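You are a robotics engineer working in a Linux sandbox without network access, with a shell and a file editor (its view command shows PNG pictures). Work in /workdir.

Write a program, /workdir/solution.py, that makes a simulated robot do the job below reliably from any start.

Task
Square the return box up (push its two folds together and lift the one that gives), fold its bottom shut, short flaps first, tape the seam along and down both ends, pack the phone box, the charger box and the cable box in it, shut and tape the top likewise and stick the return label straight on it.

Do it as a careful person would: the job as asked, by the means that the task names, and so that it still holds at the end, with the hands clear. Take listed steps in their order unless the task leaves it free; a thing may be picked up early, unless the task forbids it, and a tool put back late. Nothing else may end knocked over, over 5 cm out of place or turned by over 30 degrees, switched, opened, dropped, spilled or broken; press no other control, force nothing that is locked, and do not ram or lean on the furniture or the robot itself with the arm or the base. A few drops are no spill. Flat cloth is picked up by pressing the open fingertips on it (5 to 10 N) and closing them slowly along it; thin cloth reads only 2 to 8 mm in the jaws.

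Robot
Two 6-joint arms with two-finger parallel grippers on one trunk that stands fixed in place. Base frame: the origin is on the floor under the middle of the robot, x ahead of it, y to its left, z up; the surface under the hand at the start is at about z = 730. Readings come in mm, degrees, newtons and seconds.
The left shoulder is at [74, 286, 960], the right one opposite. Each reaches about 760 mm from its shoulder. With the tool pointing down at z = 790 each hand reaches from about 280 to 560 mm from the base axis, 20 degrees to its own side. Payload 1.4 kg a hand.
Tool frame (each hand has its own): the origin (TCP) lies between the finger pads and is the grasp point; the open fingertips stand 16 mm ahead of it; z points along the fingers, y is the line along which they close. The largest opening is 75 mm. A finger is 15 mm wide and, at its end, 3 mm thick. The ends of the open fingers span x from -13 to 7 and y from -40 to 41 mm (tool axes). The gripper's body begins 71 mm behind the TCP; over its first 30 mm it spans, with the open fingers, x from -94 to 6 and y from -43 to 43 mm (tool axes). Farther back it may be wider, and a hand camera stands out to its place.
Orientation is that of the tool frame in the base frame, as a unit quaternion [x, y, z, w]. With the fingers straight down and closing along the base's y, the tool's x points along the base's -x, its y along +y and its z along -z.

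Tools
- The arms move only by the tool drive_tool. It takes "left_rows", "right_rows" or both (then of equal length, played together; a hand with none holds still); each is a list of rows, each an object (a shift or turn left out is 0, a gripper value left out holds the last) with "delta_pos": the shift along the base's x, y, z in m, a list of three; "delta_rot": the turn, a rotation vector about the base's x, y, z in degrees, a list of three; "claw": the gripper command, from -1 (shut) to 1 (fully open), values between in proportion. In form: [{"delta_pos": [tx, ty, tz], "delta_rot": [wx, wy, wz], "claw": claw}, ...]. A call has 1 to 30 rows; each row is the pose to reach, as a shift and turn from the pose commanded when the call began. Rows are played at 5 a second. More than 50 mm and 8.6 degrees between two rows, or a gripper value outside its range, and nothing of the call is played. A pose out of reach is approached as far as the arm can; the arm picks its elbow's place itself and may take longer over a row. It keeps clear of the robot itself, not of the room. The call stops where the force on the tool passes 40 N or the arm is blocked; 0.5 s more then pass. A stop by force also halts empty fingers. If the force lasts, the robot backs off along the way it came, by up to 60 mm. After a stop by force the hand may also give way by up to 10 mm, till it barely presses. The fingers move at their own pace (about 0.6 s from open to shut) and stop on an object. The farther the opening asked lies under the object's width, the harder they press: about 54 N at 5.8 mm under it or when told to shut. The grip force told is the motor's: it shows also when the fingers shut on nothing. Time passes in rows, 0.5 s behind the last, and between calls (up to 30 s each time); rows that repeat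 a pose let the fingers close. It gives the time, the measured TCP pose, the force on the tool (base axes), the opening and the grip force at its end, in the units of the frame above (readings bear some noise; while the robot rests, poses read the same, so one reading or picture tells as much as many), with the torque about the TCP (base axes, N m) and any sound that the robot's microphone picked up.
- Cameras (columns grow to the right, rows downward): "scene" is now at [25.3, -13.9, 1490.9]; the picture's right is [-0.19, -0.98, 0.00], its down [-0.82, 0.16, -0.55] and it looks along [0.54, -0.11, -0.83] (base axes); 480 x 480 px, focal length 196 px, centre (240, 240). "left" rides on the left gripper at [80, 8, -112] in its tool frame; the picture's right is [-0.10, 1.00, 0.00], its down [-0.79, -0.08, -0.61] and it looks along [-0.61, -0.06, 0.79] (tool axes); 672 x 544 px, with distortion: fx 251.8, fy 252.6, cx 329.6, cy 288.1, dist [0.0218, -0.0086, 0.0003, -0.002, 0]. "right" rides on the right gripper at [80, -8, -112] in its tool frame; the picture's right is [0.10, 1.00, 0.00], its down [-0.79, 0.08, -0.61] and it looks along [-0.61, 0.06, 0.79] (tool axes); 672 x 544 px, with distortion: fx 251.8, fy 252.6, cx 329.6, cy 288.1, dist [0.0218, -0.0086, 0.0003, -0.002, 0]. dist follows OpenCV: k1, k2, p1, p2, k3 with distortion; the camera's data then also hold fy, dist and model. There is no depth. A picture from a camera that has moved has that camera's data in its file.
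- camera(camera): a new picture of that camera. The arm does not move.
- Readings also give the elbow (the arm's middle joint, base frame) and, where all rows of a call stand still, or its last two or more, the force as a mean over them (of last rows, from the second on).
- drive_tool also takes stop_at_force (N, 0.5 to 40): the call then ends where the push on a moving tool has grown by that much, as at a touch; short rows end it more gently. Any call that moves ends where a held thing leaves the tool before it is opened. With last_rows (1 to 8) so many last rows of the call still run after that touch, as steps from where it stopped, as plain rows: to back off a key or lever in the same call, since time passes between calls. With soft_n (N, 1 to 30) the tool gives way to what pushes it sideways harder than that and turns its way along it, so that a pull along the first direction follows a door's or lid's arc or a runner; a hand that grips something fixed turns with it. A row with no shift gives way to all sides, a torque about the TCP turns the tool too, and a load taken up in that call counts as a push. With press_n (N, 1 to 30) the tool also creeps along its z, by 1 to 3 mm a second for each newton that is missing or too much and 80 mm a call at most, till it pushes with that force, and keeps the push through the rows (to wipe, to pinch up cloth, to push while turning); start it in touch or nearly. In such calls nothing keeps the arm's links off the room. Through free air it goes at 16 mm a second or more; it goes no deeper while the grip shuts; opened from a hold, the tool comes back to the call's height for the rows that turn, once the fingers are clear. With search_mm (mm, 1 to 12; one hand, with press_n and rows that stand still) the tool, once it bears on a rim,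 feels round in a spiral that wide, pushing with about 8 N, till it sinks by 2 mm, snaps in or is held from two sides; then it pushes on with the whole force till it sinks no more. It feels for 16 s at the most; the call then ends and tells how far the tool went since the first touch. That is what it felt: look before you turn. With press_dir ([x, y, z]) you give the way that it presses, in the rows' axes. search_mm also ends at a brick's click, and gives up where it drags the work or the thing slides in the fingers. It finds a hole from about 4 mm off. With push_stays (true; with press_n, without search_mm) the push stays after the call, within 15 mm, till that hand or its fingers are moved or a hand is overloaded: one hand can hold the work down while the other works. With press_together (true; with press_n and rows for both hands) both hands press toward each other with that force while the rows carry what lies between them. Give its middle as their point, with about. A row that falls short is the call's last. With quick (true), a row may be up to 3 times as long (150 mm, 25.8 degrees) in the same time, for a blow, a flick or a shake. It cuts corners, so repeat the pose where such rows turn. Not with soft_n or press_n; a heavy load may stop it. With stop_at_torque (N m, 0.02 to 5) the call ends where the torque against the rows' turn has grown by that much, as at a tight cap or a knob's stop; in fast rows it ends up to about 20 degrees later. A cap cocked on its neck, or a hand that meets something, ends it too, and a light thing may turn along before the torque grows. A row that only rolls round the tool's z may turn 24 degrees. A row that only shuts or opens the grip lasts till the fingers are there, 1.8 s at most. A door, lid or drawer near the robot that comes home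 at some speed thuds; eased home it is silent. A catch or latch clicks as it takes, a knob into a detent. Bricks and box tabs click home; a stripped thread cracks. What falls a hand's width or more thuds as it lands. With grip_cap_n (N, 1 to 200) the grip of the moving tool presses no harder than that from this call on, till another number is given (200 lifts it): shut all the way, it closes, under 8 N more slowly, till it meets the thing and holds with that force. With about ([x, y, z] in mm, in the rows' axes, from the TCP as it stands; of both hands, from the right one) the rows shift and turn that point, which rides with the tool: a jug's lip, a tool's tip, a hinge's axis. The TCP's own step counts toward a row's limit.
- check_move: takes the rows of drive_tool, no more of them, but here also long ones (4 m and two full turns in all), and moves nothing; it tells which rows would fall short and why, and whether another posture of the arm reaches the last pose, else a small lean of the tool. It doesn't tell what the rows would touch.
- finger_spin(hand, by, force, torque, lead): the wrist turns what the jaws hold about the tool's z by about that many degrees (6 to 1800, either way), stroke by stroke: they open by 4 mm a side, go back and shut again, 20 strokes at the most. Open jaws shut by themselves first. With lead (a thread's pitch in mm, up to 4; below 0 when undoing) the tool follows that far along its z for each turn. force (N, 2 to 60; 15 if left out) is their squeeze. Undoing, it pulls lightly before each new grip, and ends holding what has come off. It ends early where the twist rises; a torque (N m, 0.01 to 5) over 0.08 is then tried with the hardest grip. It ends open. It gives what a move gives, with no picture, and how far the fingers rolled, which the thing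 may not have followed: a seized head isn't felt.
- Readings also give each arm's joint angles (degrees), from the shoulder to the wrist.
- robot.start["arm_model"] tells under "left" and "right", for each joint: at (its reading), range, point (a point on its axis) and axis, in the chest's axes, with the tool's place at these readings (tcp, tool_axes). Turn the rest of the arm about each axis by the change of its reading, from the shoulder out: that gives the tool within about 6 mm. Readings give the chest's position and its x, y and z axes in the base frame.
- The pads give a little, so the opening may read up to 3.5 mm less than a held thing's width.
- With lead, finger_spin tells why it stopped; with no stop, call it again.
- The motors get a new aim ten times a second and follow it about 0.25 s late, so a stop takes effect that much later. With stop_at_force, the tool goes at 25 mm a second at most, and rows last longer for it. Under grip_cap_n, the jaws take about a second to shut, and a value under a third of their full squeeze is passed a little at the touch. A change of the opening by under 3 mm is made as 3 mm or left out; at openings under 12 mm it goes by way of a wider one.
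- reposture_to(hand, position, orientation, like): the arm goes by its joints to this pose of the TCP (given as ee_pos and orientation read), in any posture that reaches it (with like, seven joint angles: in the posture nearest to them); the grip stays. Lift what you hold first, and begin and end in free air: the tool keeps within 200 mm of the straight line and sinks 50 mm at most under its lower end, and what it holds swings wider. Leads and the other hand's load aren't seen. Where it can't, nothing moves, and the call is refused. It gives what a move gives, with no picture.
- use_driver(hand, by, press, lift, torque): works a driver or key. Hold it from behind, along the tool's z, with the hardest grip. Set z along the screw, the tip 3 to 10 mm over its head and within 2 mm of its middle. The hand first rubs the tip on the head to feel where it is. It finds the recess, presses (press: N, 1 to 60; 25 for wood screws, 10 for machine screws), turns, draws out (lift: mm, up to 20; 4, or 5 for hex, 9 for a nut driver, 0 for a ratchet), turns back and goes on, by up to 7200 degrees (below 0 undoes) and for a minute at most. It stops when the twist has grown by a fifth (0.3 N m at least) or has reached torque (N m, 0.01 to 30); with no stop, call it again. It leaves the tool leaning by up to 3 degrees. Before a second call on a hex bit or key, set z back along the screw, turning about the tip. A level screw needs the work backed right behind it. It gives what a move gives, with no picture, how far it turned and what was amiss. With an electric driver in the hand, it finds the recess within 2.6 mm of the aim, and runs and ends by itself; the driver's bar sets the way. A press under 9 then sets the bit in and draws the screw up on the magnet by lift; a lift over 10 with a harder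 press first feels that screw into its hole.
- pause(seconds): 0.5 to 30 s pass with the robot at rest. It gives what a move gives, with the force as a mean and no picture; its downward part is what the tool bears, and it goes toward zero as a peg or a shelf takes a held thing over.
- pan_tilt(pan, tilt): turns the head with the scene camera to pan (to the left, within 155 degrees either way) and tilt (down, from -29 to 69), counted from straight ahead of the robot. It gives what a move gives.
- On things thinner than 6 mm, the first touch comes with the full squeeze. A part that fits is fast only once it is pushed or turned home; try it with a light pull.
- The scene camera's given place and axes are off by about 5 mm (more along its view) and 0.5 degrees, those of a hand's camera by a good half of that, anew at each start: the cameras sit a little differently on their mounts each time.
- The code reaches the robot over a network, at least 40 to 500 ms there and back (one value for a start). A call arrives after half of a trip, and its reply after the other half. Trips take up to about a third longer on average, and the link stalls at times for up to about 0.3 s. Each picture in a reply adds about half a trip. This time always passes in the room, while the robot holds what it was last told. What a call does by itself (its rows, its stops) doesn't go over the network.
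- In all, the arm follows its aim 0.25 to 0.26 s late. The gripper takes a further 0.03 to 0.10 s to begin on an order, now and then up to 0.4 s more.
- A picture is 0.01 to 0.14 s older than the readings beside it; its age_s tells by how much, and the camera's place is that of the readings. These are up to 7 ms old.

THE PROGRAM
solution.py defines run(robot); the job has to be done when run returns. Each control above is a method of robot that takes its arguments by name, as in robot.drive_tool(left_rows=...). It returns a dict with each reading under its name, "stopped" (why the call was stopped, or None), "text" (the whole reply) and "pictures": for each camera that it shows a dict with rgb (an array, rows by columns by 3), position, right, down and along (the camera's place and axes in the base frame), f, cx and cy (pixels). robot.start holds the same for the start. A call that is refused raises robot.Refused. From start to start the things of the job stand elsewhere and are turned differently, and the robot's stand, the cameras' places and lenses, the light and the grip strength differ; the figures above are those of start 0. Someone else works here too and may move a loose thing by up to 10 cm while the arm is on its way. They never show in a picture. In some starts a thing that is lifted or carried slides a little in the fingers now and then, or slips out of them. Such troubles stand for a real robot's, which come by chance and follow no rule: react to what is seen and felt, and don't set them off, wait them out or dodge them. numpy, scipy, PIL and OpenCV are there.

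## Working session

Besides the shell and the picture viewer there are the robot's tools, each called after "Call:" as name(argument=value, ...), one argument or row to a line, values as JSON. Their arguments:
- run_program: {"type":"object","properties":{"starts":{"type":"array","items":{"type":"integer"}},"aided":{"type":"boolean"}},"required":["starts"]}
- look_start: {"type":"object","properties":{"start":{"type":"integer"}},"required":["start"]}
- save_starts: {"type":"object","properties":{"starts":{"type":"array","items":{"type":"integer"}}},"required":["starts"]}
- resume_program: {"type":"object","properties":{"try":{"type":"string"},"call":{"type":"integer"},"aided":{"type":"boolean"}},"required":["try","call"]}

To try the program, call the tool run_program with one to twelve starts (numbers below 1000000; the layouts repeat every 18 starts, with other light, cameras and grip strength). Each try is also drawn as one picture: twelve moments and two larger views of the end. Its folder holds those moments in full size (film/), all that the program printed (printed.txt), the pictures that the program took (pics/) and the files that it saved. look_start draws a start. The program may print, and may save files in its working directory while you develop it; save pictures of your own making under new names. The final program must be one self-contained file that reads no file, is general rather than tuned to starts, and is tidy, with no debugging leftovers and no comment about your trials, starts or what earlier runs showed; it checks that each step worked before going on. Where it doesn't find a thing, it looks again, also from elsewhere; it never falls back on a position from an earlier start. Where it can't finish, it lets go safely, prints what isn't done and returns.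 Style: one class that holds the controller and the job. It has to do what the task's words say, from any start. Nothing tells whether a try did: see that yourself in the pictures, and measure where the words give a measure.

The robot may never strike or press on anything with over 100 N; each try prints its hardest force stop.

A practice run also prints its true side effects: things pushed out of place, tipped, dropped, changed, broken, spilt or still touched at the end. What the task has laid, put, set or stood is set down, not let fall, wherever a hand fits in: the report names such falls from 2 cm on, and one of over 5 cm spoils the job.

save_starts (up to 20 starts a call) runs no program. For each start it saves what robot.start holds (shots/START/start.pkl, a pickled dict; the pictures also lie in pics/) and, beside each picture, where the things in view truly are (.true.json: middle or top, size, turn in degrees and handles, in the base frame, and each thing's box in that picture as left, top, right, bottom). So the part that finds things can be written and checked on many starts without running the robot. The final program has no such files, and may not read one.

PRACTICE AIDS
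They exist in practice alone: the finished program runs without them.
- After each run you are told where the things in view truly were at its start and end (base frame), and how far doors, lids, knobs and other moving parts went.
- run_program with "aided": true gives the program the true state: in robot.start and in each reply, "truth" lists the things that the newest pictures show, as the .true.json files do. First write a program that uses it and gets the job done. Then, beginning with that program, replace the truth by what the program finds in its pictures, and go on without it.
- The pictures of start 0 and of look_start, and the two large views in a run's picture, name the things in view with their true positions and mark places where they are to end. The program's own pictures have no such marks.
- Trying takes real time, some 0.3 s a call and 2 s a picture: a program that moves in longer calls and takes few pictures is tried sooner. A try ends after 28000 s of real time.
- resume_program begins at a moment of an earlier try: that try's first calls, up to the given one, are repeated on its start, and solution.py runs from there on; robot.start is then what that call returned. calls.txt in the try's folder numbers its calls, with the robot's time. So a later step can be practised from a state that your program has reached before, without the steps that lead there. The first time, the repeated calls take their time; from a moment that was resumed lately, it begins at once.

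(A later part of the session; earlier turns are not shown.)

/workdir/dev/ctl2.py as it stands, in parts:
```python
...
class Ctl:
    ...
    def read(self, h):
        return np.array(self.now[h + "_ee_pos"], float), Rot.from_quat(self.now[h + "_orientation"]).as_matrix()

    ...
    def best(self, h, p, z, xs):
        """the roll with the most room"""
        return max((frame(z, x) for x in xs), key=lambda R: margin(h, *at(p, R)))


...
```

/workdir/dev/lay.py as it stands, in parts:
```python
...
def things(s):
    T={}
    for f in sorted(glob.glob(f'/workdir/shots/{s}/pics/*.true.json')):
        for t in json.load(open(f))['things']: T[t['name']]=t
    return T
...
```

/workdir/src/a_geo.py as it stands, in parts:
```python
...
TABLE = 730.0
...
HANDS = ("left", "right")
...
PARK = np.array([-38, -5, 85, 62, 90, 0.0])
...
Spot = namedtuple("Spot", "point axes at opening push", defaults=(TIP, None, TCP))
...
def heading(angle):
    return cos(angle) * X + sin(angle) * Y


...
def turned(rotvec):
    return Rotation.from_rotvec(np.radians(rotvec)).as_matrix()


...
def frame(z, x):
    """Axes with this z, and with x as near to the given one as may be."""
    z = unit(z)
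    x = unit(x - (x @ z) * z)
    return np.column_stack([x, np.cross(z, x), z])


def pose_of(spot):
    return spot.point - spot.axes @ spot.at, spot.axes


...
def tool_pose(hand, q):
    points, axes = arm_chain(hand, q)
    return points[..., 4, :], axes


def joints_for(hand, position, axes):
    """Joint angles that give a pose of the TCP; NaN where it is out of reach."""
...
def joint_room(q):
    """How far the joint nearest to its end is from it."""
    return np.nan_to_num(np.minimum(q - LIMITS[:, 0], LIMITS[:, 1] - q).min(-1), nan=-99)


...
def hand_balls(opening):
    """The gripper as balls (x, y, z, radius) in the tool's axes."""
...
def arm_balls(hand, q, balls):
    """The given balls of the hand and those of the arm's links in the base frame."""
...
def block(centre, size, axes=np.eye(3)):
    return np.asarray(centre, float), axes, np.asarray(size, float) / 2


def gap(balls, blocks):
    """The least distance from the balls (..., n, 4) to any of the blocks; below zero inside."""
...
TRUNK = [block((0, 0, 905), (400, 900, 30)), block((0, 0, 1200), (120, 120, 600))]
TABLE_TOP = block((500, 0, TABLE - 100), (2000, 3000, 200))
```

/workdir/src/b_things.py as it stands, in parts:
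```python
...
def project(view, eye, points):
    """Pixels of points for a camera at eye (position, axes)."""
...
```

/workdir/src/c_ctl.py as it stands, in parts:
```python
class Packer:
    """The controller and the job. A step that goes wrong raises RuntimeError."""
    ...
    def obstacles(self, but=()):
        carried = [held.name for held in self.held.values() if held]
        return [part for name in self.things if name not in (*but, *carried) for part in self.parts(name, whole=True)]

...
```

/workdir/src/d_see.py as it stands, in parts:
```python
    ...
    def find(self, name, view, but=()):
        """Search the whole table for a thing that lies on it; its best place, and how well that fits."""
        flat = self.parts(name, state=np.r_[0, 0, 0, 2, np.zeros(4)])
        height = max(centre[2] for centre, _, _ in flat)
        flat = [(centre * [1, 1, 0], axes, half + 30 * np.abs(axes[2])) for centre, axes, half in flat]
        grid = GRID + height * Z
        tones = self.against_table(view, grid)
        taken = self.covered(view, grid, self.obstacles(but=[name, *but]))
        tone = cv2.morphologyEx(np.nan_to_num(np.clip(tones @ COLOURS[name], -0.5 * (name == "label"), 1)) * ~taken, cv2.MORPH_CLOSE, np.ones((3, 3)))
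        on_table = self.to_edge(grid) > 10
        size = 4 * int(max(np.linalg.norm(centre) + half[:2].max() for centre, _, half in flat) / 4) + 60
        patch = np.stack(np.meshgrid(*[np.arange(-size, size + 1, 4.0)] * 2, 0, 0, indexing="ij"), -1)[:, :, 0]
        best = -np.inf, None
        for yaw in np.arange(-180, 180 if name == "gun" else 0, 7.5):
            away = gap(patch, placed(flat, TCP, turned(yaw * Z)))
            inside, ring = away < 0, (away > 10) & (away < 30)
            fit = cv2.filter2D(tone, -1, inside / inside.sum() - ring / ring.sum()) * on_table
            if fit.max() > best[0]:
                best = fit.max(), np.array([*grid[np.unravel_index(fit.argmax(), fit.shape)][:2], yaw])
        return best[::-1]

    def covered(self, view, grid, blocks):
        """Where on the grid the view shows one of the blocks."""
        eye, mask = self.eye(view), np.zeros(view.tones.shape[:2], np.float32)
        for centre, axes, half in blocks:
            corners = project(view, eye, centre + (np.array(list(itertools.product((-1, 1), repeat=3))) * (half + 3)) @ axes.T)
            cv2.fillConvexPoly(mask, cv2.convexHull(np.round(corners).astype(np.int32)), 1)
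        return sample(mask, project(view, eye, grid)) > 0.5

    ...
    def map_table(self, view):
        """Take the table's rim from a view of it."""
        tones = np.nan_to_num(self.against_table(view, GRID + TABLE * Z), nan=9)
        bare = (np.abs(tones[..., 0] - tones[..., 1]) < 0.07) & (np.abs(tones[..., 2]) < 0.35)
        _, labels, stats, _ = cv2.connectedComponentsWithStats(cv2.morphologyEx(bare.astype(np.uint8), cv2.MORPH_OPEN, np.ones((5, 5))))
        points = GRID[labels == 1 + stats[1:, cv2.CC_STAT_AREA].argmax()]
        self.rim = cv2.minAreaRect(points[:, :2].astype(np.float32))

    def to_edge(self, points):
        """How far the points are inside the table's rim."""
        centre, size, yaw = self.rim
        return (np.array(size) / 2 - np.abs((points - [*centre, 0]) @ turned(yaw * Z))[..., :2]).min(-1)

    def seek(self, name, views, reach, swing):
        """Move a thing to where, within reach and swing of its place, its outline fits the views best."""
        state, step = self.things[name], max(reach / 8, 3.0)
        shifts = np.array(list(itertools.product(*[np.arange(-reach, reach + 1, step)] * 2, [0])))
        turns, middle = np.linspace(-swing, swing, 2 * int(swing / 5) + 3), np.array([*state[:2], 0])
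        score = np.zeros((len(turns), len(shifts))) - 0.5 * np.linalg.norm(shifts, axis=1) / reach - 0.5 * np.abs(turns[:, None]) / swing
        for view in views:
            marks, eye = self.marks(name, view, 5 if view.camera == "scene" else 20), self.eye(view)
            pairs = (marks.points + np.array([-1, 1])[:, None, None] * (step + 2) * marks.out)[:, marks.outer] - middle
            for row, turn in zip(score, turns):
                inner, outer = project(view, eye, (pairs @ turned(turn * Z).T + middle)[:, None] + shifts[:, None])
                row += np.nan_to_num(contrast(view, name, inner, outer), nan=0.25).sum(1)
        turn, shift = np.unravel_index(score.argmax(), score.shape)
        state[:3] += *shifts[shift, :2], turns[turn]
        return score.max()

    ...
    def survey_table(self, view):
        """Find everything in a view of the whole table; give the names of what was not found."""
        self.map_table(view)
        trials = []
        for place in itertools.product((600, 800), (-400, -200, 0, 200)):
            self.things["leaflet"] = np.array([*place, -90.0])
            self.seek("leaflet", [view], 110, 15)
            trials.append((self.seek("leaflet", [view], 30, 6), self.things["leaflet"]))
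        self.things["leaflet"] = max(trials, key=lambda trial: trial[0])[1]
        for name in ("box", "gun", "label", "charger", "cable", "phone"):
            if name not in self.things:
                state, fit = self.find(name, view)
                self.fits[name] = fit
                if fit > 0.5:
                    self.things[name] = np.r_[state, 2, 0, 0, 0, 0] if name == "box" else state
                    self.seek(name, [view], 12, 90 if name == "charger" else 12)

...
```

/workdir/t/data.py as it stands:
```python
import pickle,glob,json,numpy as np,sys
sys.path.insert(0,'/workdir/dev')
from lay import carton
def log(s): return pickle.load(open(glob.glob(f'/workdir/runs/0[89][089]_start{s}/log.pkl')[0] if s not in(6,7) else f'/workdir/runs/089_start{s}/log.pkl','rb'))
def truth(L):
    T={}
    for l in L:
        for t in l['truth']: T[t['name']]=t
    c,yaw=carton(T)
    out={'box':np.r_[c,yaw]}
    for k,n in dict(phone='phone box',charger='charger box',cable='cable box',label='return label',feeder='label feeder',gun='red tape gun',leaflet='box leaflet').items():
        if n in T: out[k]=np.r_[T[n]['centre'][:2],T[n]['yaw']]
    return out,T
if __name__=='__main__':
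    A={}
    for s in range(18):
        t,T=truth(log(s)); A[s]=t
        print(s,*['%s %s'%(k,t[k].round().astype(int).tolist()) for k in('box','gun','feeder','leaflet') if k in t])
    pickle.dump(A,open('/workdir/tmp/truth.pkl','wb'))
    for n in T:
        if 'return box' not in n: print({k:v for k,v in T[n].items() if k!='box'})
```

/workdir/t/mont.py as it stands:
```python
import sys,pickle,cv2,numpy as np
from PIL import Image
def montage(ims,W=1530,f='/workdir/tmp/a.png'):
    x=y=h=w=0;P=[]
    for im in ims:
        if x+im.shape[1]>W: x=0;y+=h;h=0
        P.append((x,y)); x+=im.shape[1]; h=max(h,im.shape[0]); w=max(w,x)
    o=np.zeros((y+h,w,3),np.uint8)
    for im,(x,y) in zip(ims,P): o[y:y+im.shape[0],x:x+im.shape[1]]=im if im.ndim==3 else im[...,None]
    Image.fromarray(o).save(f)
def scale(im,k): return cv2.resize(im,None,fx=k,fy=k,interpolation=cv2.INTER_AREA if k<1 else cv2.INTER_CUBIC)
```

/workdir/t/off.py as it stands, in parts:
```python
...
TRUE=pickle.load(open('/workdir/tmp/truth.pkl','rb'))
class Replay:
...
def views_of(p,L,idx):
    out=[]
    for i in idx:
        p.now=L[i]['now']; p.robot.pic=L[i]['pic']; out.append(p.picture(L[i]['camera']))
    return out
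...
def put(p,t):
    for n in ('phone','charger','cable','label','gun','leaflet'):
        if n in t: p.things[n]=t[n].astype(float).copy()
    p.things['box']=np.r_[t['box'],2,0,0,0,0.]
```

```bash
cd /workdir/t; sed -i 's/if fit > 0.5:/if fit > 0.3:/' ../src/d_see.py; cat > t7.py <<'EOF'
exec(open('off.py').read())
for s in range(18):
    L=log(s); p=Packer(Replay(L)); p.fits={}; v,=views_of(p,L,[0 if s%2 else -1]); p.survey_table(v)
    p.things['x']=0; del p.things['x']; p.things['cable']=p.things['phone']+0; ITEMS['cable']=ITEMS['phone']+10; second=p.find('phone',v)[1]; ITEMS['cable']=np.array([85,46,26.])
    print(s,'%.2f %.2f'%(p.fits['phone'],second),int(np.abs(p.things['phone'][:2]-TRUE[s]['phone'][:2]).max()),end=' | ')
EOF
python3 t7.py > ../tmp/o0 2>&1 &
cat > t8.py <<'EOF'
exec(open('off.py').read())
TRUE[10]['gun']=np.array([556,-660,-3.])
for s in range(18):
    L=log(s); p=Packer(Replay(L)); put(p,TRUE[s]); o=[]
    for n,size in ITEMS.items():
        st=p.things[n]; best=None; obs=p.obstacles(but=[n])+TRUNK+[TABLE_TOP]
        for h in HANDS:
          for sg,pitch,lean,off in itertools.product((0,180),range(-60,41,10),(0,-8,8,-16,16,-24,24),(0,-15,15)):
            cost=abs(lean)*2+abs(pitch)/5+abs(off)/5+(30 if h=='right' else 0)
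            if best and cost>=best[0]: continue
            x=heading(st[2]+sg); R=turned(lean*x)@frame(-Z,x)@turned(pitch*Y); P=np.r_[st[:2],730+size[2]-19]+off*x
            q=np.array([joints_for(h,*pose_of(Spot(P+dz*Z,R))) for dz in(0,50)])
            if joint_room(q).min()<7: continue
            g=gap(arm_balls(h,q,hand_balls(min(75,size[1]+22))),obs).min()
            if g>3: best=(cost,h[0],pitch,lean,off,int(g))
        o.append('%s %s'%(n[:3],best and best[1:]))
    st=p.things['gun']; G=turned(st[2]*Z); P=np.r_[st[:2],759]+G@[-48,-17,-4]
    o.append('gun t %s'%[t for t in range(0,60,5) if min(joint_room(joints_for('right',P+dz*Z,G@frame(-Z,-X)@turned(-t*Y))) for dz in(0,60))>8][:1])
    print(s,*o)
EOF
python3 t8.py; wait; cat ../tmp/o0
```

```text
0 pho ('l', 0, 0, 0, 11) cha ('l', -20, 0, 0, 11) cab ('l', -10, 0, 0, 5) gun t [25]
1 pho ('l', -10, 0, 0, 9) cha ('l', 0, 0, 0, 15) cab ('l', 0, 0, 0, 7) gun t [0]
2 pho ('l', 0, 0, 0, 11) cha ('l', -40, 0, 0, 9) cab ('l', 0, 0, 0, 7) gun t [10]
3 pho ('l', -20, 0, 0, 7) cha ('l', 0, 0, 0, 14) cab ('r', -20, 0, 0, 3) gun t [5]
4 pho ('l', 0, 0, 0, 11) cha ('l', -40, -8, 15, 3) cab ('l', 0, 0, 0, 7) gun t [0]
5 pho ('l', 0, 0, 0, 11) cha ('l', -10, 0, 0, 13) cab None gun t []
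6 pho ('l', -30, 0, 0, 6) cha ('l', 0, 0, 0, 15) cab ('l', -20, 0, 15, 3) gun t [20]
7 pho ('l', -30, 0, 0, 6) cha ('l', 0, 0, 0, 14) cab ('l', 10, 0, 0, 5) gun t [5]
8 pho ('l', 0, 0, 0, 11) cha ('l', -10, 0, 0, 13) cab ('l', 10, 0, 0, 5) gun t [10]
9 pho ('l', 0, 0, 0, 7) cha ('l', -50, 0, 0, 3) cab None gun t [5]
10 pho ('l', 0, 0, 0, 11) cha ('l', 0, 0, 0, 15) cab None gun t [30]
11 pho ('l', 0, 0, 0, 11) cha ('l', 0, 0, 0, 15) cab ('l', -20, 0, 15, 3) gun t [5]
12 pho ('l', 0, 0, 0, 11) cha ('l', 0, 0, 0, 14) cab ('l', 0, 0, 0, 7) gun t [25]
13 pho ('l', 0, 0, 0, 11) cha ('l', 0, 0, 0, 15) cab None gun t [0]
14 pho ('l', 0, 0, 0, 8) cha ('l', 0, 0, 0, 6) cab ('l', 0, 0, 0, 7) gun t [25]
15 pho ('l', 0, 0, 0, 11) cha ('l', 0, 0, 0, 15) cab ('l', -20, 0, 15, 3) gun t [20]
16 pho ('l', -10, 0, 0, 9) cha ('l', 0, 0, 0, 15) cab ('l', 0, 0, 0, 3) gun t [0]
17 pho ('l', -40, 0, 0, 3) cha ('l', 0, 0, 0, 15) cab ('l', -10, 0, 0, 5) gun t [0]
0 0.66 0.45 10 | 1 0.79 0.39 5 | 2 0.78 0.51 9 | 3 0.67 0.42 6 | 4 0.70 0.48 5 | 5 0.80 0.46 6 | 6 0.66 0.45 16 | 7 0.62 0.42 11 | 8 0.61 0.50 17 | 9 0.69 0.45 2 | 10 0.73 0.47 9 | 11 0.49 0.47 10 | 12 0.49 0.50 5 | 13 0.60 0.43 3 | 14 0.58 0.44 7 | 15 0.52 0.52 7 | 16 0.48 0.50 320 | 17 0.59 0.39 15 | 
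```

```bash
cd /workdir/src && python3 - <<'EOF'
s=open('d_see.py').read()
s=s.replace('''        taken = self.covered(view, grid, self.obstacles(but=[name, *but]))
        tone = cv2.morphologyEx(np.nan_to_num(np.clip(tones @ COLOURS[name], -0.5 * (name == "label"), 1)) * ~taken, cv2.MORPH_CLOSE, np.ones((3, 3)))
        on_table = self.to_edge(grid) > 10
''','''        free = self.covered(view, grid, [self.table]) & ~self.covered(view, grid, self.obstacles(but=[name, *but]))
        tone = np.nan_to_num(np.clip(tones @ COLOURS[name], -0.5 * (name == "label"), 1)) * free
        tone = cv2.morphologyEx(tone, cv2.MORPH_CLOSE, np.ones((5, 5) if name == "phone" else (3, 3)))
''').replace(" * on_table","")
a=s.index("        self.rim = cv2"); b=s.index("    def seek(")
s=s[:a]+'''        centre, size, yaw = cv2.minAreaRect(points[:, :2].astype(np.float32))
        self.table = block((*centre, TABLE), (size[0] - 24, size[1] - 24, 0), turned(yaw * Z))

'''+s[b:]
open('d_see.py','w').write(s)
EOF
cd ../t; python3 t7.py > ../tmp/o0 2>&1 &
cd /workdir/t; cat > t9.py <<'EOF'
exec(open('off.py').read())
rng=np.random.default_rng(0); L=log(0); p=Packer(Replay(L)); V=views_of(p,L,[0,1,13])
G=np.array(list(itertools.product((330,480,620),(-330,-170,0),(730,890))),float)
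for h,v in zip(HANDS,V[1:]):
    best=[]; q0=None
    for k in range(30000):
        q=rng.uniform([-60,-30,40,-40,25,-85],[10,50,150,78,120,85]) if k<15000 else best[0][1]+rng.normal(0,3,6)
        if joint_room(q)<10: continue
        P,R=tool_pose(h,q)
        if P[2]<990 or (P[1]<230 if h=='left' else P[1]>-470): continue
        e=(P+R@v.position,R@v.axes); u=project(v,e,G)
        if (u[:,1]<10).any() or (np.abs(u[:,0]-336)>320).any() or ((G-e[0])@e[1][:,2]<50).any(): continue
        hid=((u[:,1]>235)&(np.abs(u[:,0]-333)<90+(u[:,1]-235))).mean()
        B=arm_balls(h,q,hand_balls(75))
        if (np.abs(B[:,1])+B[:,3]).max()>640 or (B[:,0]+B[:,3]).max()>600: continue
        best.append((hid*1500+np.linalg.norm(e[0]-[470,-170,830])+np.abs(q-PARK).sum()*.3,q,P,e[0],hid)); best.sort(key=lambda b:b[0]); del best[1:]
    print(h,*[np.round(b,1) for b in best[0]])
EOF
python3 t9.py; wait; cat ../tmp/o0
```

```text
left 612.7 [-18.4  18.5 111.5  69.5  29.7  66.1] [370.7 230.1 990.1] [ 353.1  289.3 1112.3] 0.0
right 679.0 [-41.   12.7  87.7  71.2  55.7 -50.8] [ 356.7 -471.  1000.2] [ 239.4 -525.5 1049.1] 0.1
0 0.66 0.45 10 | 1 0.79 0.38 5 | 2 0.81 0.51 9 | 3 0.65 0.42 6 | 4 0.68 0.60 5 | 5 0.86 0.46 6 | 6 0.68 0.46 16 | 7 0.61 0.43 11 | 8 0.58 0.49 17 | 9 0.67 0.48 2 | 10 0.75 0.47 9 | 11 0.54 0.51 170 | 12 0.52 0.54 161 | 13 0.61 0.47 3 | 14 0.57 0.44 5 | 15 0.47 0.52 7 | 16 0.57 0.51 322 | 17 0.57 0.43 15 | 
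```

```bash
cd /workdir; ls; ls src dev t; wc src/*.py dev/lib.py; cat src/a_geo.py
```

```text
dev
pics
runs
shots
solution.py
src
start0
t
tmp
dev:
base.py
camlib.py
ctl0.py
ctl1.py
ctl2.py
dry.py
e1.py
e10.py
e11.py
e12.py
e13.py
e14.py
e15.py
e16.py
e17.py
e18.py
e19.py
e2.py
e20.py
e21.py
e22.py
e23.py
e24.py
e25.py
e26.py
e27.py
e28.py
e29.py
e3.py
e30.py
e31.py
e32.py
e33.py
e34.py
e35.py
e36.py
e37.py
e38.py
e39.py
e4.py
e40.py
e41.py
e42.py
e43.py
e44.py
e45.py
e46.py
e5.py
e6.py
e7.py
e8.py
e9.py
edgefit.py
errmodel.py
ev.py
geo.py
kin.py
lay.py
lg.py
lg2.py
lg3.py
lib.py
lv.py
mk
pr.sh
t1.py
t2.py
t3.py
t4.py
t5.py
t6.py
t7.py
t8.py
v.py

src:
a_geo.py
b_things.py
c_ctl.py
d_see.py
t_kin.py

t:
col.py
collect.py
data.py
fake.py
mont.py
off.py
pick_views.py
t1.py
t2.py
t3.py
t4.py
t5.py
t6.py
t7.py
t8.py
t9.py
  180  1084  7177 src/a_geo.py
  130  1129  7744 src/b_things.py
  210  1303 11697 src/c_ctl.py
  233  1796 15688 src/d_see.py
   16    53   928 src/t_kin.py
  586  4865 28646 dev/lib.py
 1355 10230 71880 total
"""Square up, fold, tape, pack and label a return box with two soft arms.

Lengths are in mm, angles in degrees, forces in N, all in the base frame.
For the box, u runs along its long walls to the robot's right and w across them, away from it.
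"""
import heapq
import itertools
from collections import namedtuple
from types import SimpleNamespace

import cv2
import numpy as np
from scipy.spatial.transform import Rotation

X, Y, Z = np.eye(3)
TABLE = 730.0

# ---------------------------------------------------------------- the robot
HANDS = ("left", "right")
SIDE = {"left": 1.0, "right": -1.0}
OTHER = {"left": "right", "right": "left"}
LIMITS = np.array([[-148, 173], [-88, 118], [20, 175], [-88, 88], [2, 178], [-118, 118]], float)
STIFFNESS = np.array([80, 80, 80, 10, 10, 10.0])      # N m per radian between command and reading
FLEX = np.array([0.0, 0.03, 0.03, 0.68, 0.5, 0.5])    # degrees per N m between reading and link
PARK = np.array([-38, -5, 85, 62, 90, 0.0])
OPEN = 75.0
TCP = np.zeros(3)
TIP = np.array([-3.0, 0, 16])
FINGER = np.array([(16, -13, 3), (-11, -23, 10), (-30, -42, 19), (-48, -68, 30), (-56, -90, 32), (-71, -94, 32)], float)
GRIPPER = np.array([(x, y, z, 0) for x in np.linspace(-94, 6, 6) for y in np.linspace(-43, 43, 5) for z in (-71, -87)]
                   + [(-44, 0, z, 32) for z in (-100, -125, -150, -175)]
                   + [(x, 0, -122, 6) for x in (0, 20, 40, 60)] + [(85, 0, -118, 21)], float)

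Spot = namedtuple("Spot", "point axes at opening push", defaults=(TIP, None, TCP))
Spot.__doc__ = "The tool, turned to axes, has its point `at` on `point` and exerts the force `push` there."


def unit(v):
    return np.asarray(v, float) / np.linalg.norm(v)


def cos(angle):
    return np.cos(np.radians(angle))


def sin(angle):
    return np.sin(np.radians(angle))


def heading(angle):
    return cos(angle) * X + sin(angle) * Y


def bearing(v):
    return np.degrees(np.arctan2(v[1], v[0]))


def wrap(angle, period=360):
    return (angle + period / 2) % period - period / 2


def turned(rotvec):
    return Rotation.from_rotvec(np.radians(rotvec)).as_matrix()


def turn_of(matrix):
    return np.degrees(Rotation.from_matrix(matrix).as_rotvec())


def frame(z, x):
    """Axes with this z, and with x as near to the given one as may be."""
    z = unit(z)
    x = unit(x - (x @ z) * z)
    return np.column_stack([x, np.cross(z, x), z])


def pose_of(spot):
    return spot.point - spot.axes @ spot.at, spot.axes


def moved(spot, shift=TCP, **changes):
    return spot._replace(point=spot.point + shift, **changes)


def arm_chain(hand, q):
    """Shoulder, elbow, knuckle, wrist and TCP, and the tool's axes, for one or many sets of joint angles."""
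    side = SIDE[hand]
    swing, shoulder, elbow, knuckle, yaw, roll = np.moveaxis(q, -1, 0)[..., None]
    out = cos(swing) * X - side * sin(swing) * Y

    def ray(angle):
        return sin(angle) * out + cos(angle) * Z

    pitch = shoulder + elbow + knuckle
    z = sin(yaw) * ray(pitch) - side * cos(yaw) * np.cross(Z, out)
    x = cos(roll) * ray(pitch + 90) - side * sin(roll) * np.cross(z, ray(pitch + 90))
    links = [np.array([60, 300 * side, 960]) + 20 * out, 264 * ray(shoulder),
             245 * ray(shoulder + elbow) + 60 * ray(shoulder + elbow - 90), 74 * ray(pitch), 166.3 * z + 44 * x]
    return np.cumsum(np.stack(links, -2), -2), np.stack([x, np.cross(z, x), z], -1)


def tool_pose(hand, q):
    points, axes = arm_chain(hand, q)
    return points[..., 4, :], axes


def joints_for(hand, position, axes):
    """Joint angles that give a pose of the TCP; NaN where it is out of reach."""
    side = SIDE[hand]
    x, z = axes[:, 0], axes[:, 2]
    wrist = position - 166.3 * z - 44 * x - [60, 300 * side, 960]
    out = heading(bearing(wrist))
    pitch = wrap(np.degrees(np.arctan2(z @ out, z[2])) - 135) + 135
    far, high = wrist @ out - 20 - 74 * sin(pitch), wrist[2] - 74 * cos(pitch)
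    upper, lower = 264.0, np.hypot(245, 60)
    stretch = (far ** 2 + high ** 2 - upper ** 2 - lower ** 2) / (2 * upper * lower)
    if abs(stretch) > 1:
        return np.full(6, np.nan)
    bend = np.degrees(np.arccos(stretch))
    shoulder = np.degrees(np.arctan2(far, high) - np.arctan2(lower * sin(bend), upper + lower * cos(bend)))
    elbow = bend + np.degrees(np.arctan2(60, 245))
    yaw = np.degrees(np.arcsin(np.clip(z[1] * out[0] - z[0] * out[1], -1, 1)))
    level = cos(pitch) * out - sin(pitch) * Z
    roll = np.degrees(np.arctan2(np.linalg.det([level, x, z]), level @ x))
    return np.array([-side * bearing(wrist), shoulder, elbow, pitch - shoulder - elbow, 90 + side * yaw, -side * roll])


def joint_room(q):
    """How far the joint nearest to its end is from it."""
    return np.nan_to_num(np.minimum(q - LIMITS[:, 0], LIMITS[:, 1] - q).min(-1), nan=-99)


def joint_torques(hand, q, loads):
    """Torques (N m) that forces at points of the tool, given as (point, force), put on the joints."""
    (shoulder, elbow, knuckle, wrist, tcp), axes = arm_chain(hand, q)
    side = SIDE[hand]
    across = heading(90 - side * q[0])
    pivots = np.array([[60, 300 * side, 960], shoulder, elbow, knuckle, wrist, wrist])
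    spins = np.array([-side * Z, across, across, across, -side * unit(np.cross(across, wrist - knuckle)), -side * axes[:, 2]])
    moment = sum((np.cross(tcp + axes @ at - pivots, force) for at, force in loads), np.zeros((6, 3)))
    return (spins * moment).sum(1) / 1000


def hand_balls(opening):
    """The gripper as balls (x, y, z, radius) in the tool's axes."""
    balls = []
    for z in (16, 7, -2, -11, -20, -30, -40, -48, -56, -68):
        back, thick = (np.interp(-z, -FINGER[:, 0], FINGER[:, i]) for i in (1, 2))
        for x in np.linspace(back, 6, 2 + int((6 - back) / 24)):
            balls += [(x, s * (opening / 2 + t), z, 0) for s in (1, -1) for t in (0, thick)]
    return np.vstack([balls, GRIPPER])


def arm_balls(hand, q, balls):
    """The given balls of the hand and those of the arm's links in the base frame."""
    points, axes = arm_chain(hand, q)
    on_hand = points[..., 4:, :] + balls[:, :3] @ np.swapaxes(axes, -1, -2)
    place = np.r_[0.2:1:0.2, 1:2.01:0.125, 2.5, 3]
    share = np.maximum(0, 1 - np.abs(place[:, None] - np.arange(5)))
    radii = np.r_[balls[:, 3], np.interp(place, (0, 1, 1.3, 2, 3), (44, 52, 52, 40, 36))]
    centres = np.concatenate([on_hand, share @ points], -2)
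    return np.concatenate([centres, np.broadcast_to(radii[:, None], centres.shape[:-1] + (1,))], -1)


def block(centre, size, axes=np.eye(3)):
    return np.asarray(centre, float), axes, np.asarray(size, float) / 2


def gap(balls, blocks):
    """The least distance from the balls (..., n, 4) to any of the blocks; below zero inside."""
    least = np.full(balls.shape[:-2], 999.0)
    for centre, axes, half in blocks:
        d = np.abs((balls[..., :3] - centre) @ axes) - half
        away = np.sqrt((np.maximum(d, 0) ** 2).sum(-1)) + np.minimum(d.max(-1), 0) - balls[..., 3]
        least = np.minimum(least, away.min(-1))
    return least


TRUNK = [block((0, 0, 905), (400, 900, 30)), block((0, 0, 1200), (120, 120, 600))]
TABLE_TOP = block((500, 0, TABLE - 100), (2000, 3000, 200))
```

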